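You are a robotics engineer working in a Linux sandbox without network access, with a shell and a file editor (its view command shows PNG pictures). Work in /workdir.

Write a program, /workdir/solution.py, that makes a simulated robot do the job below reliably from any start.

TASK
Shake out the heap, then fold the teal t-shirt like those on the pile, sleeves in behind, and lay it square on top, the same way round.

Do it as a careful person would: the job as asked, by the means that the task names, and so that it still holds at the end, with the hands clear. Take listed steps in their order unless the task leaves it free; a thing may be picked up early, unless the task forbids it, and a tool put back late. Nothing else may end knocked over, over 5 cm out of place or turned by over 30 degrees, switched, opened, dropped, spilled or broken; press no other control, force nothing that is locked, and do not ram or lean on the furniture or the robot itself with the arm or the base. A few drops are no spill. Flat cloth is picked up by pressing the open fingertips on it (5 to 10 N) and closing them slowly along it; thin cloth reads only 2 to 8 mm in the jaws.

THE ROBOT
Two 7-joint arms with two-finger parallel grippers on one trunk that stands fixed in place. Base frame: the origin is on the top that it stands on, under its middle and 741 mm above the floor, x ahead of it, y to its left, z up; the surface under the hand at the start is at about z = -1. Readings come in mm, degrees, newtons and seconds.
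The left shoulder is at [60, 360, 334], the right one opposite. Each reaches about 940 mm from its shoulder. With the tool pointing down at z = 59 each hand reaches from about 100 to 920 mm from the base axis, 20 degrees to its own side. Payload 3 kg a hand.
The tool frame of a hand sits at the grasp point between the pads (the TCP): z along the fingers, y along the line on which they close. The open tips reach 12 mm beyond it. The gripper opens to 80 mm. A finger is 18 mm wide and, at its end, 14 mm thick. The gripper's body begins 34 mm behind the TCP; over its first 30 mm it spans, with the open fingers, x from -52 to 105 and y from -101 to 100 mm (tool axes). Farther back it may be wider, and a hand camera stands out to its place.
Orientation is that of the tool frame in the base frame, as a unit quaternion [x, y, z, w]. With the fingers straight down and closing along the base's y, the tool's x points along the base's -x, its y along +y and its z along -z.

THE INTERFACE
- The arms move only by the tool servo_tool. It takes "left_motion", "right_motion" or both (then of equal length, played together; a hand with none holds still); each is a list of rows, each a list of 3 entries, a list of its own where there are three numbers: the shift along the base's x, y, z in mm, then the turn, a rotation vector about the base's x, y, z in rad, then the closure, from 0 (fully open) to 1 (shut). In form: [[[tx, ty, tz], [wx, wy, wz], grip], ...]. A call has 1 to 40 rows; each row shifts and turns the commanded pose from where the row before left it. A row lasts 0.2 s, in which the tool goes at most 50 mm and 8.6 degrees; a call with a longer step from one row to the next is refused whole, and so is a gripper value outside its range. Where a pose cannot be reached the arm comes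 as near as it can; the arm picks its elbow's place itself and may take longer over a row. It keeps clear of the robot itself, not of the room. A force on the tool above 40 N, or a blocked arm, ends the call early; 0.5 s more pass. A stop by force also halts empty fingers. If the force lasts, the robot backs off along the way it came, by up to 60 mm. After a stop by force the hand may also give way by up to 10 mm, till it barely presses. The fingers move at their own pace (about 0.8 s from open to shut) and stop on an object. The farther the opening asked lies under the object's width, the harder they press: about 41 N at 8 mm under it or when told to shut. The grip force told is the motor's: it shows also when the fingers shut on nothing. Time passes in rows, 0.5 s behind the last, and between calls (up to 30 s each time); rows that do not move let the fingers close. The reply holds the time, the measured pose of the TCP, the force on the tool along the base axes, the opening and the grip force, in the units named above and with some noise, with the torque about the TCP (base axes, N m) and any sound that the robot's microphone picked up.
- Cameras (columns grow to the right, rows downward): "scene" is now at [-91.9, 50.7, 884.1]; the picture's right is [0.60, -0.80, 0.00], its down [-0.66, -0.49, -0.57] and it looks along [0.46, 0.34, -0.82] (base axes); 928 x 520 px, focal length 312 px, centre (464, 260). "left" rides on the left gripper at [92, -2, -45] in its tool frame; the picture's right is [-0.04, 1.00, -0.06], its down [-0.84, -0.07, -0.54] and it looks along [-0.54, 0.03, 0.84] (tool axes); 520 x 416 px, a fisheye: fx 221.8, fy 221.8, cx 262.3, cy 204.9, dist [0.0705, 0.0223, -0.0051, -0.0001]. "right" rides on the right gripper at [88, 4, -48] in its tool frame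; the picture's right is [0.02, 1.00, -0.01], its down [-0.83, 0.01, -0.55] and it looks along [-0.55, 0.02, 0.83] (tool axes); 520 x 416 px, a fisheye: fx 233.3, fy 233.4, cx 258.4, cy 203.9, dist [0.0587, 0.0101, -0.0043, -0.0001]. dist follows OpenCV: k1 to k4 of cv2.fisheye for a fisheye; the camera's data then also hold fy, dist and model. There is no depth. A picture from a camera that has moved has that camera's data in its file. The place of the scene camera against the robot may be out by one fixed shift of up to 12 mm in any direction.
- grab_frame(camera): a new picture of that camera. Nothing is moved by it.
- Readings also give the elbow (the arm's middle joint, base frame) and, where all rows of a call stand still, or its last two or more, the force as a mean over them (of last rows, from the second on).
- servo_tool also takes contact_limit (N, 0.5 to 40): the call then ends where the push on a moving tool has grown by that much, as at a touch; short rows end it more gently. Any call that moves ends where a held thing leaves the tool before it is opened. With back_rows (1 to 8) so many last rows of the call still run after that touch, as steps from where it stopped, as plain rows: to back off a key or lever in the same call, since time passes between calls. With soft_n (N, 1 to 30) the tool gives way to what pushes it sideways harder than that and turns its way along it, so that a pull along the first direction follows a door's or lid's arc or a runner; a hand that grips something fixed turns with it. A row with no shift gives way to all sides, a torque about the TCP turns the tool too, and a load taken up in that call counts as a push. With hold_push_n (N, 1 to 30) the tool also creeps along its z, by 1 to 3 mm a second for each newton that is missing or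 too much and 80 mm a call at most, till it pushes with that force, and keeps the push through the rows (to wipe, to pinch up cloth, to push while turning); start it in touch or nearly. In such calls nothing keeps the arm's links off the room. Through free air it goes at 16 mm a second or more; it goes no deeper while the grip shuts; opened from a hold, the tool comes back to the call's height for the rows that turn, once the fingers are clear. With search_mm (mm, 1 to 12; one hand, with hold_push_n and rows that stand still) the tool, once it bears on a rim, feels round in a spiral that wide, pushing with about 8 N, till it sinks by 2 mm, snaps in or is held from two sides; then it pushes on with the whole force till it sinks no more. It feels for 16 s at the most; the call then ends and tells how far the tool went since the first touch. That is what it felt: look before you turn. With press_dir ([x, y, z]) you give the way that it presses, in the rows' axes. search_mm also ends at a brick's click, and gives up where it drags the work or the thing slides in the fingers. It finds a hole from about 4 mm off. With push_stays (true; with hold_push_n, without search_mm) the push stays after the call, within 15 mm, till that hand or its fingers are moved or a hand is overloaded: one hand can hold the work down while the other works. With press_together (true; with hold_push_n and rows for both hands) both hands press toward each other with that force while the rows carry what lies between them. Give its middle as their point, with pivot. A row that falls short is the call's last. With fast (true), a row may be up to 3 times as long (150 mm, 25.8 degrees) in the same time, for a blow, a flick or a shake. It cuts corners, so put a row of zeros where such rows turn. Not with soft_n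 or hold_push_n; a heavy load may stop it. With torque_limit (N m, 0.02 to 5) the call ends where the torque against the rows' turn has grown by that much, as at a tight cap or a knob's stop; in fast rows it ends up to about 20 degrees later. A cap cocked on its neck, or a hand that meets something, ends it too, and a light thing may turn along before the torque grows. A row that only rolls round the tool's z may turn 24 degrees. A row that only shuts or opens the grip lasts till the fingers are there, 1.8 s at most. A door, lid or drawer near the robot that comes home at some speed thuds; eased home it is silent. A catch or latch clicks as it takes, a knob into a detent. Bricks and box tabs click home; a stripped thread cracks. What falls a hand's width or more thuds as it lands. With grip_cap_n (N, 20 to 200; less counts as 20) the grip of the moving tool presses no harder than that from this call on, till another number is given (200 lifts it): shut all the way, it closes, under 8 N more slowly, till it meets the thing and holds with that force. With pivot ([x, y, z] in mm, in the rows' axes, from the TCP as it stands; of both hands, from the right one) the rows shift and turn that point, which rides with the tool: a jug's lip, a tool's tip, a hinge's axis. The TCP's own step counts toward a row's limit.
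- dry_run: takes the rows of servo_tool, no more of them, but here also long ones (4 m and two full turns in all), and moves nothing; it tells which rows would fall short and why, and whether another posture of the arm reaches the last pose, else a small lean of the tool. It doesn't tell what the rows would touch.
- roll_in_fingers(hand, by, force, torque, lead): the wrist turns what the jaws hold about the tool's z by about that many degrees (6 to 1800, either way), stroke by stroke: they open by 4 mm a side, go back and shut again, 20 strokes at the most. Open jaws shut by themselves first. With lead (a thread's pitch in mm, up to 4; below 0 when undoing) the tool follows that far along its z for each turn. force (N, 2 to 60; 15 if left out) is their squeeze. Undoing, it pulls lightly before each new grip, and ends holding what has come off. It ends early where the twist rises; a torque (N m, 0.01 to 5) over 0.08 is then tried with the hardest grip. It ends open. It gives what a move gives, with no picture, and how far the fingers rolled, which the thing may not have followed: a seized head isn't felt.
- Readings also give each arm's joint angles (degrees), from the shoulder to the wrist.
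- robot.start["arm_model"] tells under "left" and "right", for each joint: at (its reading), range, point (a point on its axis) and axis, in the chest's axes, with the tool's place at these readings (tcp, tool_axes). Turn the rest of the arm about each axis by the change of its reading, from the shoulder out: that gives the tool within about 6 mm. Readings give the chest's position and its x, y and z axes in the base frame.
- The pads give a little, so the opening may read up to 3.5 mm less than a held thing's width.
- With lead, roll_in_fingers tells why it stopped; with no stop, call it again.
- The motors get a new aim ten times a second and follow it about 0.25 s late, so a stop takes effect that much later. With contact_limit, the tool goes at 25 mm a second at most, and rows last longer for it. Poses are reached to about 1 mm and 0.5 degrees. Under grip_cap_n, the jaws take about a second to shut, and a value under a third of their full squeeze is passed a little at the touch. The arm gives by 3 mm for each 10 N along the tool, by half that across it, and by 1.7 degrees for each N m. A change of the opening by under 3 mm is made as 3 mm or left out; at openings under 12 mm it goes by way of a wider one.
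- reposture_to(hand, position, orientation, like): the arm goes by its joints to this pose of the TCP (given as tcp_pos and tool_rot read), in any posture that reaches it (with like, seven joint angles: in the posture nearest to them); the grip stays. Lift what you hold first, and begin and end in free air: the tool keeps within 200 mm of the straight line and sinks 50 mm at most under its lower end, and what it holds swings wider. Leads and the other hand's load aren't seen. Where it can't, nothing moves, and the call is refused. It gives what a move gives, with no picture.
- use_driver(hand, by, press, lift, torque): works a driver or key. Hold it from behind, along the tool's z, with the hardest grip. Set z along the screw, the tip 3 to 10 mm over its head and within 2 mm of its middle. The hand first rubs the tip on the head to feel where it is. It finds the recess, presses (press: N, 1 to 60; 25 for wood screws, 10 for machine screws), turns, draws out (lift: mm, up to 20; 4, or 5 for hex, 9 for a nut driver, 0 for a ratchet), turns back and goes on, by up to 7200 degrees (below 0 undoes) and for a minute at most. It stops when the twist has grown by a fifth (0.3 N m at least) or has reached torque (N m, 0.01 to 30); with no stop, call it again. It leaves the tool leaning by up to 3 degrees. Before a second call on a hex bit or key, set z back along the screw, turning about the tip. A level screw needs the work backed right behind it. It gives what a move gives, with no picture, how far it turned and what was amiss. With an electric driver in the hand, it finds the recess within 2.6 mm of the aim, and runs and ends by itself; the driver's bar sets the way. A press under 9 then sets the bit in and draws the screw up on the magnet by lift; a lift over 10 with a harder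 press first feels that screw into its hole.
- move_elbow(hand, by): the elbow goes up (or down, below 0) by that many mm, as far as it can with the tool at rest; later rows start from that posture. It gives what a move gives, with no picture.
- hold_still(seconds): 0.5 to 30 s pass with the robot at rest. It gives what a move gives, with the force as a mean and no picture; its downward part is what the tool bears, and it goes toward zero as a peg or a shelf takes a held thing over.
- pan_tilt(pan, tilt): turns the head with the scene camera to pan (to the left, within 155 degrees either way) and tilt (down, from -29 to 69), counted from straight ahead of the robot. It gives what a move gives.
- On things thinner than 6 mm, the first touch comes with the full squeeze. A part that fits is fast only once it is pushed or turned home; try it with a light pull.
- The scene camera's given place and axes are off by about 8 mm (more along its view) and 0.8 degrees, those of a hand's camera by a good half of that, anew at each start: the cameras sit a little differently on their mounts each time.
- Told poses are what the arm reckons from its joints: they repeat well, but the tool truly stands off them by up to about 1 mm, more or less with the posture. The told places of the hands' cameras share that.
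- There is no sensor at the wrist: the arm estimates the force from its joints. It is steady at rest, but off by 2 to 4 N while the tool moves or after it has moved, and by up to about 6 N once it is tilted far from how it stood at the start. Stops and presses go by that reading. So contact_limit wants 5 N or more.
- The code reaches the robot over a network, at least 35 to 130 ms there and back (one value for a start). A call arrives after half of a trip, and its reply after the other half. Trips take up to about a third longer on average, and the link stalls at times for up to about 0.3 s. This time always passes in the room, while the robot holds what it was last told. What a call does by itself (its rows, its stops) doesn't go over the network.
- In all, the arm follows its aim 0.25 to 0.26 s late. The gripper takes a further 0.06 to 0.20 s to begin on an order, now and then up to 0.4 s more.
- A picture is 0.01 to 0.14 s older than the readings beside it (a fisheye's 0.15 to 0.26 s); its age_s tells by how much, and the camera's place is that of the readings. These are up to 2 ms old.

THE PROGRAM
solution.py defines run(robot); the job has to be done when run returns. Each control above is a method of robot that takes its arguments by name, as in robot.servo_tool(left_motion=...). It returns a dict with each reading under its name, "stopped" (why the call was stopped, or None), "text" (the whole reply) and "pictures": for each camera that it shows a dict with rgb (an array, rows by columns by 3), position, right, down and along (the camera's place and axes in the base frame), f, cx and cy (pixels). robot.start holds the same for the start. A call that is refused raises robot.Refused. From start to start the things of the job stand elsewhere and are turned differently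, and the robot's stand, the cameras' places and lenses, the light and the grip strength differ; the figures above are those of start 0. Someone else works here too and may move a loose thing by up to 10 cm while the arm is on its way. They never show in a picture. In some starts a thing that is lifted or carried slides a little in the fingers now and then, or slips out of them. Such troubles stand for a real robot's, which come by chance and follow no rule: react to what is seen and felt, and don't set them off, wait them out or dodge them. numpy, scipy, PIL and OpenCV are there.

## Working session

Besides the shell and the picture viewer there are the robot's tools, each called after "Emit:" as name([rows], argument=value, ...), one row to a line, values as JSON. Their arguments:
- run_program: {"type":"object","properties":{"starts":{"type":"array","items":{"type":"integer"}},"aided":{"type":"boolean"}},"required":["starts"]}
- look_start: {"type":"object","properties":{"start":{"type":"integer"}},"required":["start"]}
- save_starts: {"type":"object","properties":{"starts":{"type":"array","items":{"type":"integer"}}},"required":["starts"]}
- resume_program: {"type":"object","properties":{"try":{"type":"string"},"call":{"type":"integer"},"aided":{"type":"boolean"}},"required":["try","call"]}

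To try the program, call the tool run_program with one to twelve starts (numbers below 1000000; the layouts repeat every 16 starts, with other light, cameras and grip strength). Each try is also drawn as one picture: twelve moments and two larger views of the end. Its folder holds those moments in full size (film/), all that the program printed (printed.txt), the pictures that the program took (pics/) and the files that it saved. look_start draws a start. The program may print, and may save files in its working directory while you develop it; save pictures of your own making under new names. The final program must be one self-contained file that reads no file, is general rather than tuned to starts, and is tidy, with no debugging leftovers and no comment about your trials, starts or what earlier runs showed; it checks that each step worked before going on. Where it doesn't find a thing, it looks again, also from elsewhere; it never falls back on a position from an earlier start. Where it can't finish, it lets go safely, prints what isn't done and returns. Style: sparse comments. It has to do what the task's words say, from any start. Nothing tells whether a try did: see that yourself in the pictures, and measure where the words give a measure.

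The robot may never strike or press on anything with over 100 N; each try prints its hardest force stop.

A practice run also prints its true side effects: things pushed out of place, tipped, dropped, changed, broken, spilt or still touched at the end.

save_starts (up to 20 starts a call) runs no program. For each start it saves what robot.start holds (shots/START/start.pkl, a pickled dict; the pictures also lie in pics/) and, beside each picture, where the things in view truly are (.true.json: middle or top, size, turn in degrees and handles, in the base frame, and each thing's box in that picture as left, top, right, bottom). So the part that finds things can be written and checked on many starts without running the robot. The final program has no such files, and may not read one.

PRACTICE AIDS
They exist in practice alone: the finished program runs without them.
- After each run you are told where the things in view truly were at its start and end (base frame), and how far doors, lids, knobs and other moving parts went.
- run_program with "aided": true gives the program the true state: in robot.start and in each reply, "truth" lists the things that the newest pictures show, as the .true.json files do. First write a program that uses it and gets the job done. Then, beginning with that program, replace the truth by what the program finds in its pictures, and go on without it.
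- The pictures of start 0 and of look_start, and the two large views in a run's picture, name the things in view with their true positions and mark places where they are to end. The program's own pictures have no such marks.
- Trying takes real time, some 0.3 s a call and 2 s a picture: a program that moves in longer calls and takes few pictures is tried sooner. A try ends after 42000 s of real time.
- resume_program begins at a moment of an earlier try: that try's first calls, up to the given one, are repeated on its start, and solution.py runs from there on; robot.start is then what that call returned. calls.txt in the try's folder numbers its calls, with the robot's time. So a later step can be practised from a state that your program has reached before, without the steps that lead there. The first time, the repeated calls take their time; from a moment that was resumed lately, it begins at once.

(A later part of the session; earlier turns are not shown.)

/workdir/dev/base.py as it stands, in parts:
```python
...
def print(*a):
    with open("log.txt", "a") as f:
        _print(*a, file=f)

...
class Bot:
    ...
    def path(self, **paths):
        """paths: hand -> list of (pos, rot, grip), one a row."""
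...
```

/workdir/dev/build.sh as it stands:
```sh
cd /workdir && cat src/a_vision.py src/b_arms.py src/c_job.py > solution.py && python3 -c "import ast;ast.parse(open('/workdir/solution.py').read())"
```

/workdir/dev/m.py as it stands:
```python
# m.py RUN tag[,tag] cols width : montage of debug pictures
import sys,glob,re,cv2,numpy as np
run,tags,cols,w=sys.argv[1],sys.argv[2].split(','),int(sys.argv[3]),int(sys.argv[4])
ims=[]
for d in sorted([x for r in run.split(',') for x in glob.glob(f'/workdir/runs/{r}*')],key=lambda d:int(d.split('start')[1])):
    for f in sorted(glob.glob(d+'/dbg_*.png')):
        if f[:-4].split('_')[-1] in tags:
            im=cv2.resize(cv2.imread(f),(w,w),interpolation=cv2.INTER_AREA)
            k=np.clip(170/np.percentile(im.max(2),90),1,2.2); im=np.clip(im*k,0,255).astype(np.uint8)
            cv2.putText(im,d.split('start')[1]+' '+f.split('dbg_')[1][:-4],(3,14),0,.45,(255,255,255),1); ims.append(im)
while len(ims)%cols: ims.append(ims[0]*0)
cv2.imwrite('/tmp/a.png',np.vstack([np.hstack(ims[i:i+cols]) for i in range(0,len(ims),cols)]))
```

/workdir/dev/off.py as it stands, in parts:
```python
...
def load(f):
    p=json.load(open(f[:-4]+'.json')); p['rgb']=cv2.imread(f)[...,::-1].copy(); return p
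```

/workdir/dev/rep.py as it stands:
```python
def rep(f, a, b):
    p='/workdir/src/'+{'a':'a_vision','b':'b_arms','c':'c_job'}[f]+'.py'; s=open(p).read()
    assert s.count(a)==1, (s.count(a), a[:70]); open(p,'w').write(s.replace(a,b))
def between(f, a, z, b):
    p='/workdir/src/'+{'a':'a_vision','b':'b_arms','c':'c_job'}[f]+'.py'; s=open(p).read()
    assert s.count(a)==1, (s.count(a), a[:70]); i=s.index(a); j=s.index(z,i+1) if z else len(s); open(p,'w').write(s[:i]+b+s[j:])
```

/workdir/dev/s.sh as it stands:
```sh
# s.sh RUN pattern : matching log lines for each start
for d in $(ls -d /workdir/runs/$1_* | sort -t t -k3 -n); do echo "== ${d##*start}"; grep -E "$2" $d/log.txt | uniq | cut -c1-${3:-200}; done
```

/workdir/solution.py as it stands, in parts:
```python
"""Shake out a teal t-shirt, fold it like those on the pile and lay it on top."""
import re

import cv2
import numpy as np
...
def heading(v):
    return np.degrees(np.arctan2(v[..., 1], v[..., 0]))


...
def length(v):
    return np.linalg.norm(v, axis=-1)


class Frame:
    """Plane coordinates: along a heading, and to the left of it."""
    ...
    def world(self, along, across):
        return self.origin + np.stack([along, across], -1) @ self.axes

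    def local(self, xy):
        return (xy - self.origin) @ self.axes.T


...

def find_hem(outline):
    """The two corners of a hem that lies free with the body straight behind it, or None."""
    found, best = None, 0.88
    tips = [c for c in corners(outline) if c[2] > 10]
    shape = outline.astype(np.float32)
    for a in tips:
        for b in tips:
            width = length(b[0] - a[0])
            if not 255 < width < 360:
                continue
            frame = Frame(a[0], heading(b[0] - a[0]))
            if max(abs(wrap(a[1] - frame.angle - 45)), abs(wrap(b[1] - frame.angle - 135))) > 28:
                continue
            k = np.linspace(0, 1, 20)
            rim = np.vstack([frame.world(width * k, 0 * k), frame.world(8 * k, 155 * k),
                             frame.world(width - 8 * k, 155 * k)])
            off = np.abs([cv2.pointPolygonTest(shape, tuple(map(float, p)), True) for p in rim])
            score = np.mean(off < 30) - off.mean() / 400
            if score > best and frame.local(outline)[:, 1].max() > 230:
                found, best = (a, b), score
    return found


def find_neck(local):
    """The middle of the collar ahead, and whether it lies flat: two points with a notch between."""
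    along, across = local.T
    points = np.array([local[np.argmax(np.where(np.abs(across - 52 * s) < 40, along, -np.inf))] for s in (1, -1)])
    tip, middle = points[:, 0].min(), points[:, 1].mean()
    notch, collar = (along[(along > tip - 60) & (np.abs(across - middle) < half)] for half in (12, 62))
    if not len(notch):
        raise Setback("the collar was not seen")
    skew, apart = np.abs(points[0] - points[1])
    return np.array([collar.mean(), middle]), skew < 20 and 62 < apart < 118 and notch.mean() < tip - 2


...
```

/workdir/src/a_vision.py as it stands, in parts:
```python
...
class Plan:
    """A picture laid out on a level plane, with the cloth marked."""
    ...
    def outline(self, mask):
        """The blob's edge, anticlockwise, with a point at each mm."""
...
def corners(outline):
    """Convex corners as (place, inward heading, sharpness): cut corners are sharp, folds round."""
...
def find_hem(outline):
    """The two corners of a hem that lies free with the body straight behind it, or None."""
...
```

View /tmp/a.png

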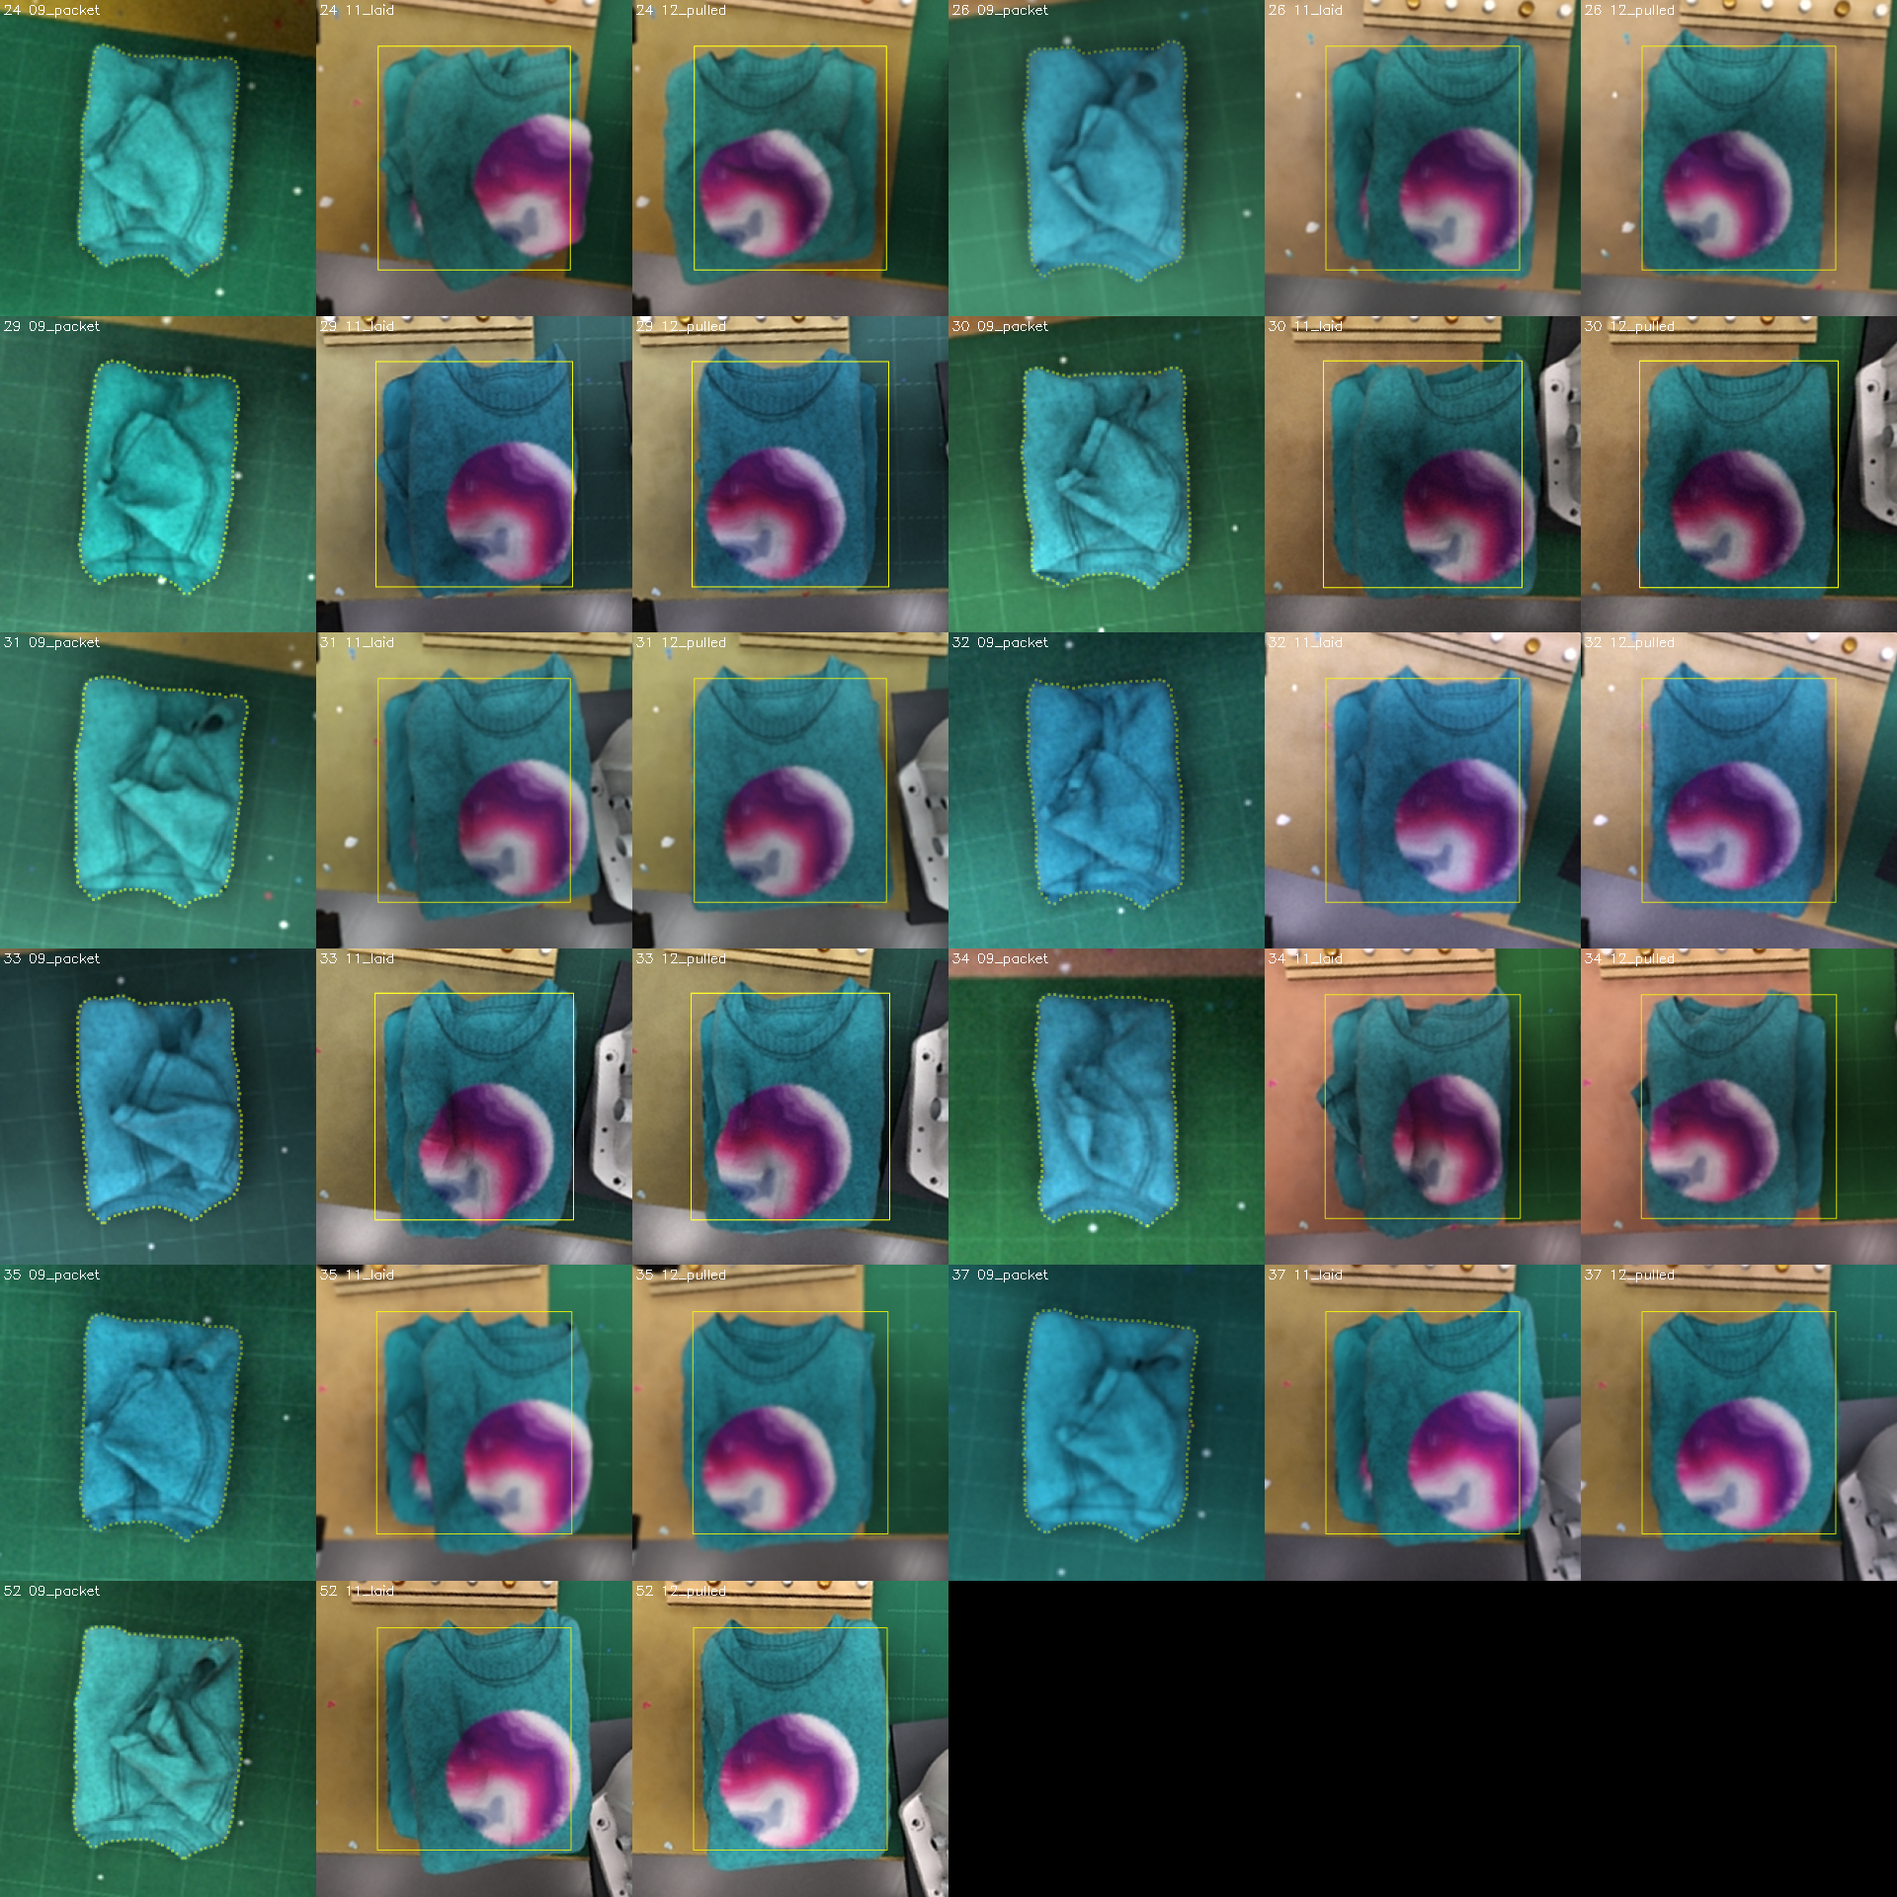

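```bash
cd /workdir && python3 dev/m.py 059 shirt 5 360; cat dev/off.py; ls runs/059_start27 runs/059_start27/pics
```

```text
import sys,json,glob,cv2,numpy as np
sys.path.insert(0,'/workdir')
from solution import *
def load(f):
    p=json.load(open(f[:-4]+'.json')); p['rgb']=cv2.imread(f)[...,::-1].copy(); return p
runs/059_start27:
calls.txt
dbg_01_survey.png
dbg_02_pile.png
dbg_03_shirt.png
dbg_04_shirt.png
dbg_05_shirt.png
film
film.png
log.txt
pics
printed.txt
solution.py

runs/059_start27/pics:
000_left.json
000_left.png
000_right.json
000_right.png
000_scene.json
000_scene.png
005_right.json
005_right.png
013_left.json
013_left.png
017_left.json
017_left.png
019_left.json
019_left.png
024_right.json
024_right.png
028_left.json
028_left.png
030_left.json
030_left.png
055_right.json
055_right.png
078_right.json
078_right.png
```

View /tmp/a.png

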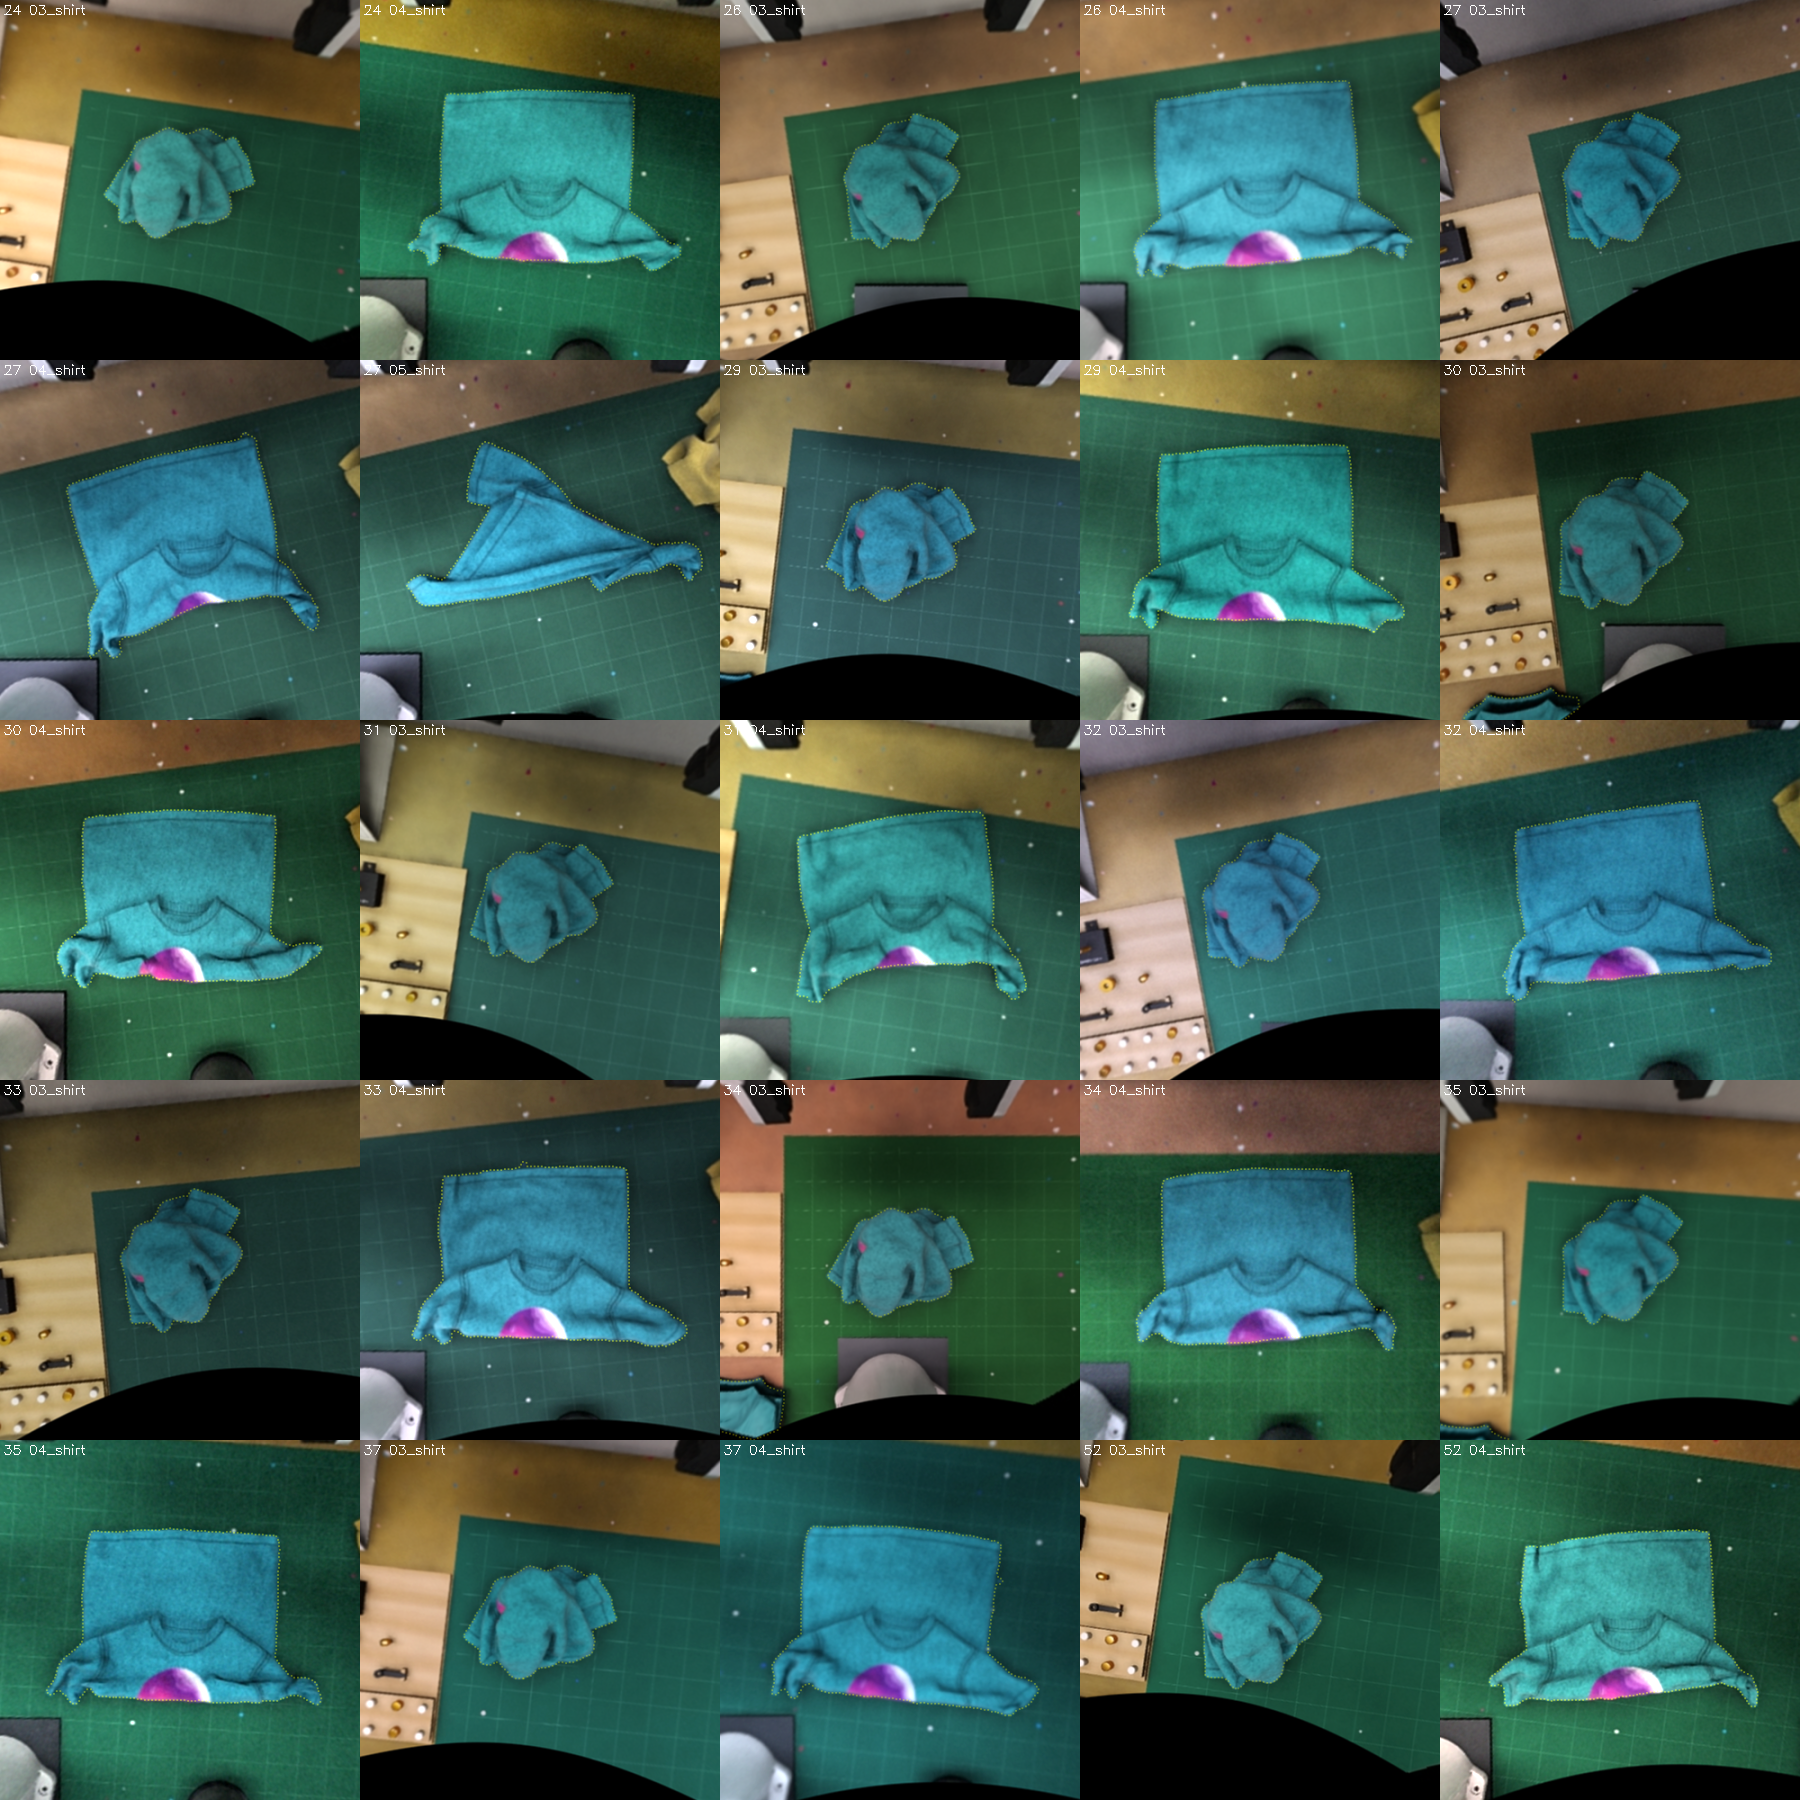

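```bash
cd /workdir && grep survey runs/059_start27/log.txt | tail -1; cat > /tmp/t.py <<'E'
import sys; sys.path.insert(0,'/workdir/dev')
from off import *
p=load('/workdir/runs/059_start27/pics/055_right.png')
pl=Plan(p,-4,(400,100),560)
for m in pl.cloths:
    o=pl.outline(m); print(o.mean(0))
    for c in corners(o): print(np.round(c[0]),round(c[1]),round(c[2]))
    print(find_hem(o))
E
cd /tmp && python3 t.py
```

```text
survey -8.3 wall 13.7 549.5 work [500.0, 101.0]
[331.65619037 117.0283231 ]
[155. 276.] -18 55
[156. 239.] 12 33
[200. -92.] 13 55
[531.  22.] -175 55
[441. 316.] -121 41
None
```

```bash
cd /workdir && bash dev/s.sh 059 'pinch<fold_side|stack<attempt|VAR (semi|aside)' 75 | grep -vE "g4[0-9]\.[0-9]" | awk '/==/{printf "\n%s ",$2;next} /VAR/{printf "%s=%s ",$2,$3;next} {for(i=1;i<=NF;i++) if($i ~ /^g[0-9]/) printf "%s ",$i}'; python3 dev/m.py 059 halved,side,packet 6 320
```

```text
24 semi=285 aside=0 g2.3 g2.9 g10.9 g10.8 g9.4 g9.4 
26 semi=312 aside=0 g2.3 g2.3 g10.3 g10.1 g9.3 g9.3 
27 
29 semi=312 aside=-30 g2.5 g3.4 g11.8 g11.5 g10.5 g10.5 
30 semi=285 aside=0 g2.2 g2.4 g10.0 g9.9 g9.5 g9.5 
31 semi=300 aside=-30 g2.4 g2.0 g9.5 g9.5 g9.2 g9.2 
32 semi=312 aside=0 g2.7 g2.5 g8.9 g8.7 g8.6 g8.6 
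33 semi=285 aside=-30 g3.2 g2.2 g13.1 g13.0 g11.7 g11.7 
34 semi=300 aside=0 g3.8 g3.8 g11.6 g11.6 g10.5 g10.5 
35 semi=312 aside=-30 g7.0 g5.2 g12.1 g11.9 g10.6 g10.6 
37 semi=300 aside=-30 g6.4 g2.6 g12.0 g11.8 g10.9 g10.9 
52 semi=300 aside=0 g3.4 g2.0 g11.8 g11.4 g10.2 g10.2 
```

View /tmp/a.png

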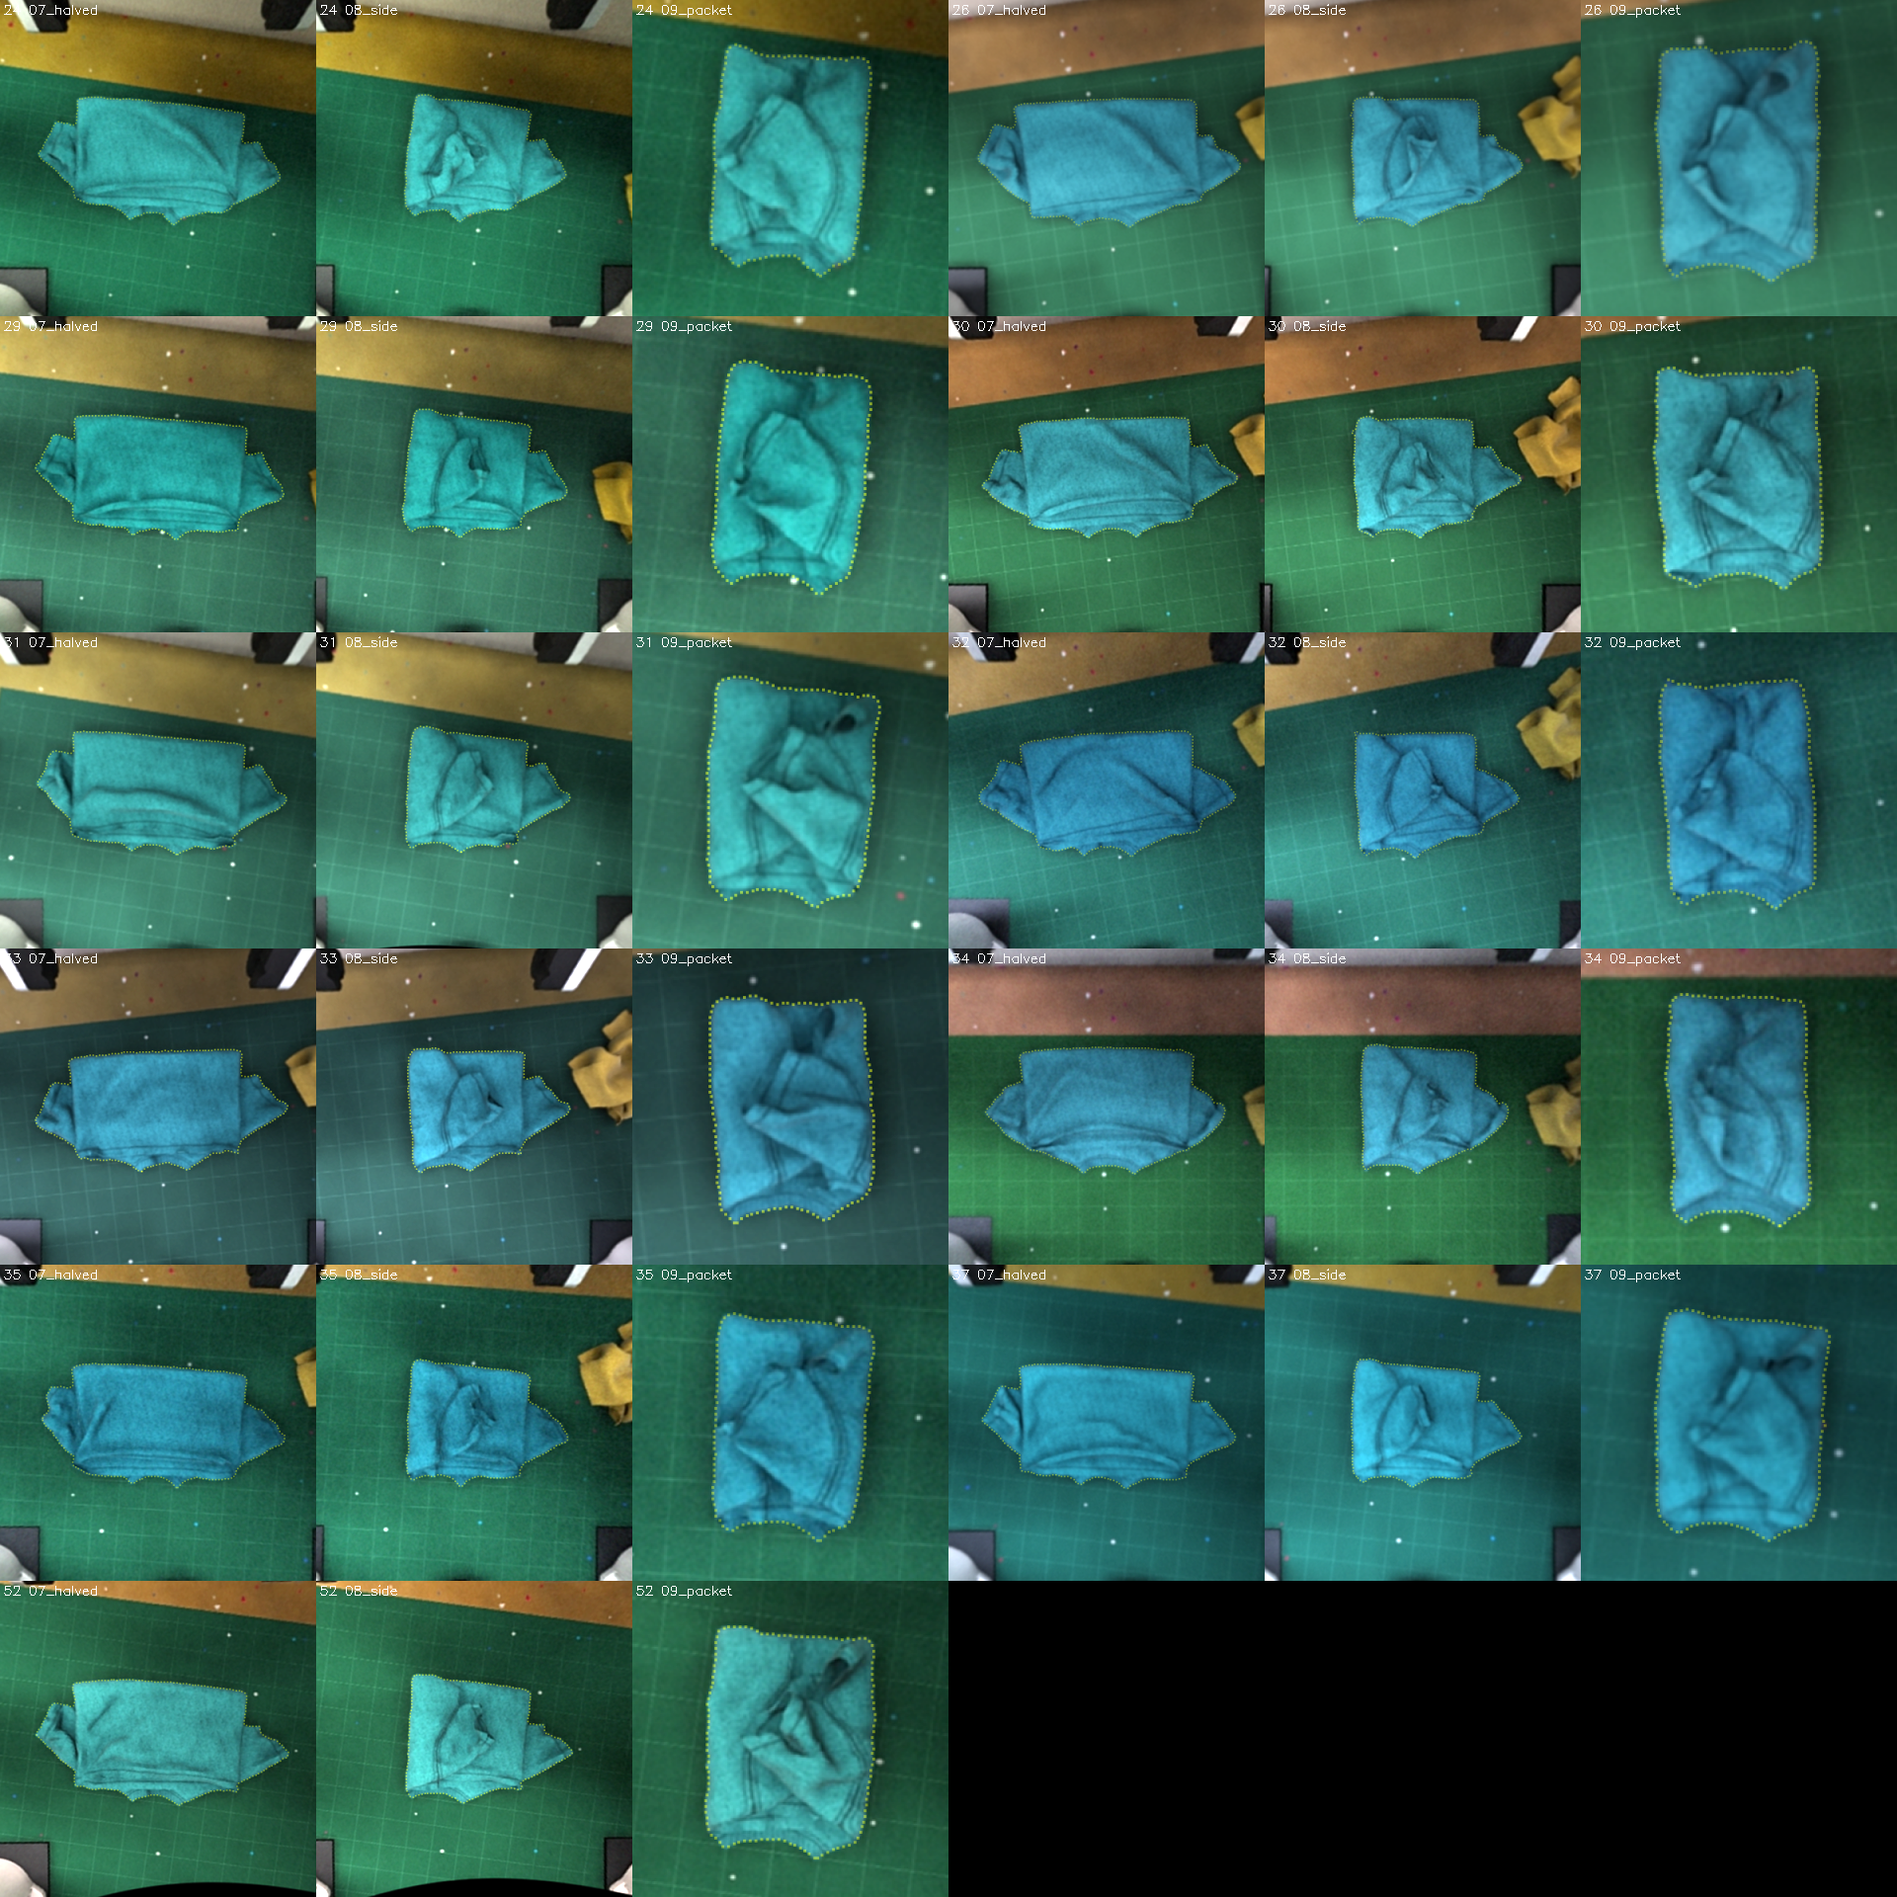

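```bash
cd /workdir && cat runs/0[45]*/log.txt | grep -E "^  \.pinch" | grep -oE " g[0-9]+\.[0-9]" | sort | uniq -c | sort -k2.2 -n | head -24 | tr '\n' ';'; ls runs/059_start27/film; cat > /tmp/e.py <<'E'
import sys; sys.path.insert(0,'/workdir/dev')
from rep import *
between('a','def find_hem','def find_neck','''def find_hem(outline):
    """A hem that lies free with the body straight behind it: its corners, anticlockwise, or None."""
    found, best = None, 0.88
    tips = [c[0] for c in corners(outline) if c[2] > 5]
    shape = outline.astype(np.float32)
    k = np.linspace(0, 1, 20)
    for a, b in permutations(tips, 2):
        width, frame = length(b - a), Frame(a, heading(b - a))
        along, deep = frame.local(outline).T
        if not 255 < width < 360 or deep.max() < 230:
            continue
        rim = np.vstack([frame.world(width * k, 0 * k), frame.world(8 * k, 155 * k),
                         frame.world(width - 8 * k, 155 * k)])
        off = np.abs([cv2.pointPolygonTest(shape, tuple(map(float, p)), True) for p in rim])
        score = np.mean(off < 30) - off.mean() / 400
        sides = [along[(np.abs(along - end) < 30) & (np.abs(deep - 22) < 12)] for end in (0, width)]
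        edges = [deep[(np.abs(along - end) < 16) & (np.abs(deep) < 30)] for end in (26, width - 26)]
        if score > best and all(map(len, sides + edges)):
            found, best = [frame.world(np.median(s), np.median(e)) for s, e in zip(sides, edges)], score
    return found


''')
rep('a','import re\n','import re\nfrom itertools import permutations\n')
E
cp solution.py /tmp/old_solution.py; python3 /tmp/e.py; bash dev/build.sh; cat > /tmp/t.py <<'E'
import sys; sys.path.insert(0,'/workdir/dev')
from off import *
import old_solution as old, re, os
for d in sorted(glob.glob('/workdir/runs/059*')+glob.glob('/workdir/runs/058*')):
    tab=float(re.search(r'^survey (\S+)',open(d+'/log.txt').read(),re.M)[1])
    f=[f for f in sorted(glob.glob(d+'/pics/*_right.png')) if int(os.path.basename(f)[:3])>36][0]
    pl=Plan(load(f),tab+4,(400,100),560)
    o=pl.outline(pl.cloths[0]); h=find_hem(o); g=old.find_hem(o)
    if h is None or g is None: print(d[-8:],h,g); continue
    fr=Frame(g[0][0],heading(g[1][0]-g[0][0]))
    print(d[-8:],np.round(fr.local(h[0])-fr.local(g[0][0]),1),np.round(fr.local(h[1])-fr.local(g[1][0]),1))
E
cd /tmp && python3 t.py
```

```text
      1  g0.9;      1  g1.4;      1  g1.5;      1  g1.6;      1  g2.1;      1  g3.7;      1  g4.2;      1  g4.8;      1  g4.9;      1  g5.2;      1  g5.4;      1  g5.7;      1  g5.8;      1  g6.1;      1  g6.3;      1  g6.4;      1  g7.2;      1  g7.5;      1  g7.9;      1  g8.1;      1  g8.2;      1  g8.5;      1  g8.6;      1  g9.0;00_0s.png
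01_14s.png
02_25s.png
03_48s.png
04_59s.png
05_79s.png
06_91s.png
07_102s.png
08_119s.png
09_143s.png
10_168s.png
11_184s.png
_start12 [-1.7 -4.6] [ 2.7 -4.3]
_start14 [-2.3 -4. ] [ 3.8 -3.5]
_start15 [-1.5 -4.1] [ 6.5 -4.2]
_start17 [-0.7 -4.9] [ 3.4 -3.7]
_start18 [-2.8 -3.6] [7.5 0.2]
_start19 [-0.8 -5. ] [ 5.9 -1.9]
_start20 [-2.  -4.2] [ 6.4 -4.8]
_start21 [-1.4 -5. ] [ 5.  -4.1]
_start22 [-3.  -4.7] [ 6.7 -2.3]
_start23 [-4.9 -4.7] [ 7.7 -1.3]
_start25 [-3.7 -5. ] [ 6.5 -1.1]
_start28 [314.   -3.5] [  1.2 258.5]
_start24 [-1.6 -4.7] [ 5.5 -2.8]
_start26 [-2.8 -4.3] [ 5.6 -2.3]
_start27 [array([528.14872087,   6.89559169]), array([442.36015994, 322.12452818])] None
_start29 [-4.2 -5.4] [ 5.  -1.9]
_start30 [-1.6 -4.5] [ 5.1 -5. ]
_start31 [-7.6 -4.4] [ 4.8 -4.5]
_start32 [-2.4 -4. ] [ 6.8 -3.9]
_start33 [-2.9 -5.5] [ 4.9 -2. ]
_start34 [-3.5 -3.8] [ 6.4 -5.5]
_start35 [-4. -4.] [ 5.9 -1.7]
_start37 [-1.  -6.8] [ 7.4 -3.3]
_start52 [-2.8 -6. ] [7.3 0.7]
```

```bash
cd /workdir && cat runs/0[345]*/log.txt | grep -E "^  \.pinch" | grep -oE " g[0-2]\.[0-9]" | sort | uniq -c | tr '\n' ';' ; cat > /tmp/e.py <<'E'
import sys; sys.path.insert(0,'/workdir/dev')
from rep import *
rep('a','''    found, best = None, 0.88
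    tips = [c[0] for c in corners(outline) if c[2] > 5]''','''    found, best = None, 0.86
    tips = [c[0] for c in corners(outline) if c[2] > 8]''')
rep('a','score = np.mean(off < 30) - off.mean() / 400','score = np.mean(off < 30) - off.mean() / 400 - abs(width - 315) / 600')
E
python3 /tmp/e.py; bash dev/build.sh; cd /tmp && python3 t.py | grep -E "28|27"; cd /workdir; python3 -c "
import cv2,numpy as np
a=[cv2.resize(cv2.imread('runs/059_start27/film/'+f),None,fx=.6,fy=.6) for f in ('10_168s.png','11_184s.png')]
cv2.imwrite('/tmp/a.png',np.hstack(a))"
```

```text
      5  g0.0;      1  g0.9;      1  g1.4;      1  g1.5;      1  g1.6;      3  g1.8;      3  g1.9;      5  g2.0;      1  g2.1;      9  g2.2;      7  g2.3;      4  g2.4;      7  g2.5;      6  g2.6;      8  g2.7;      5  g2.8;     15  g2.9;_start28 [-2.9 -3.7] [ 7.8 -1.6]
_start27 [array([528.14872087,   6.89559169]), array([442.36015994, 322.12452818])] None
```

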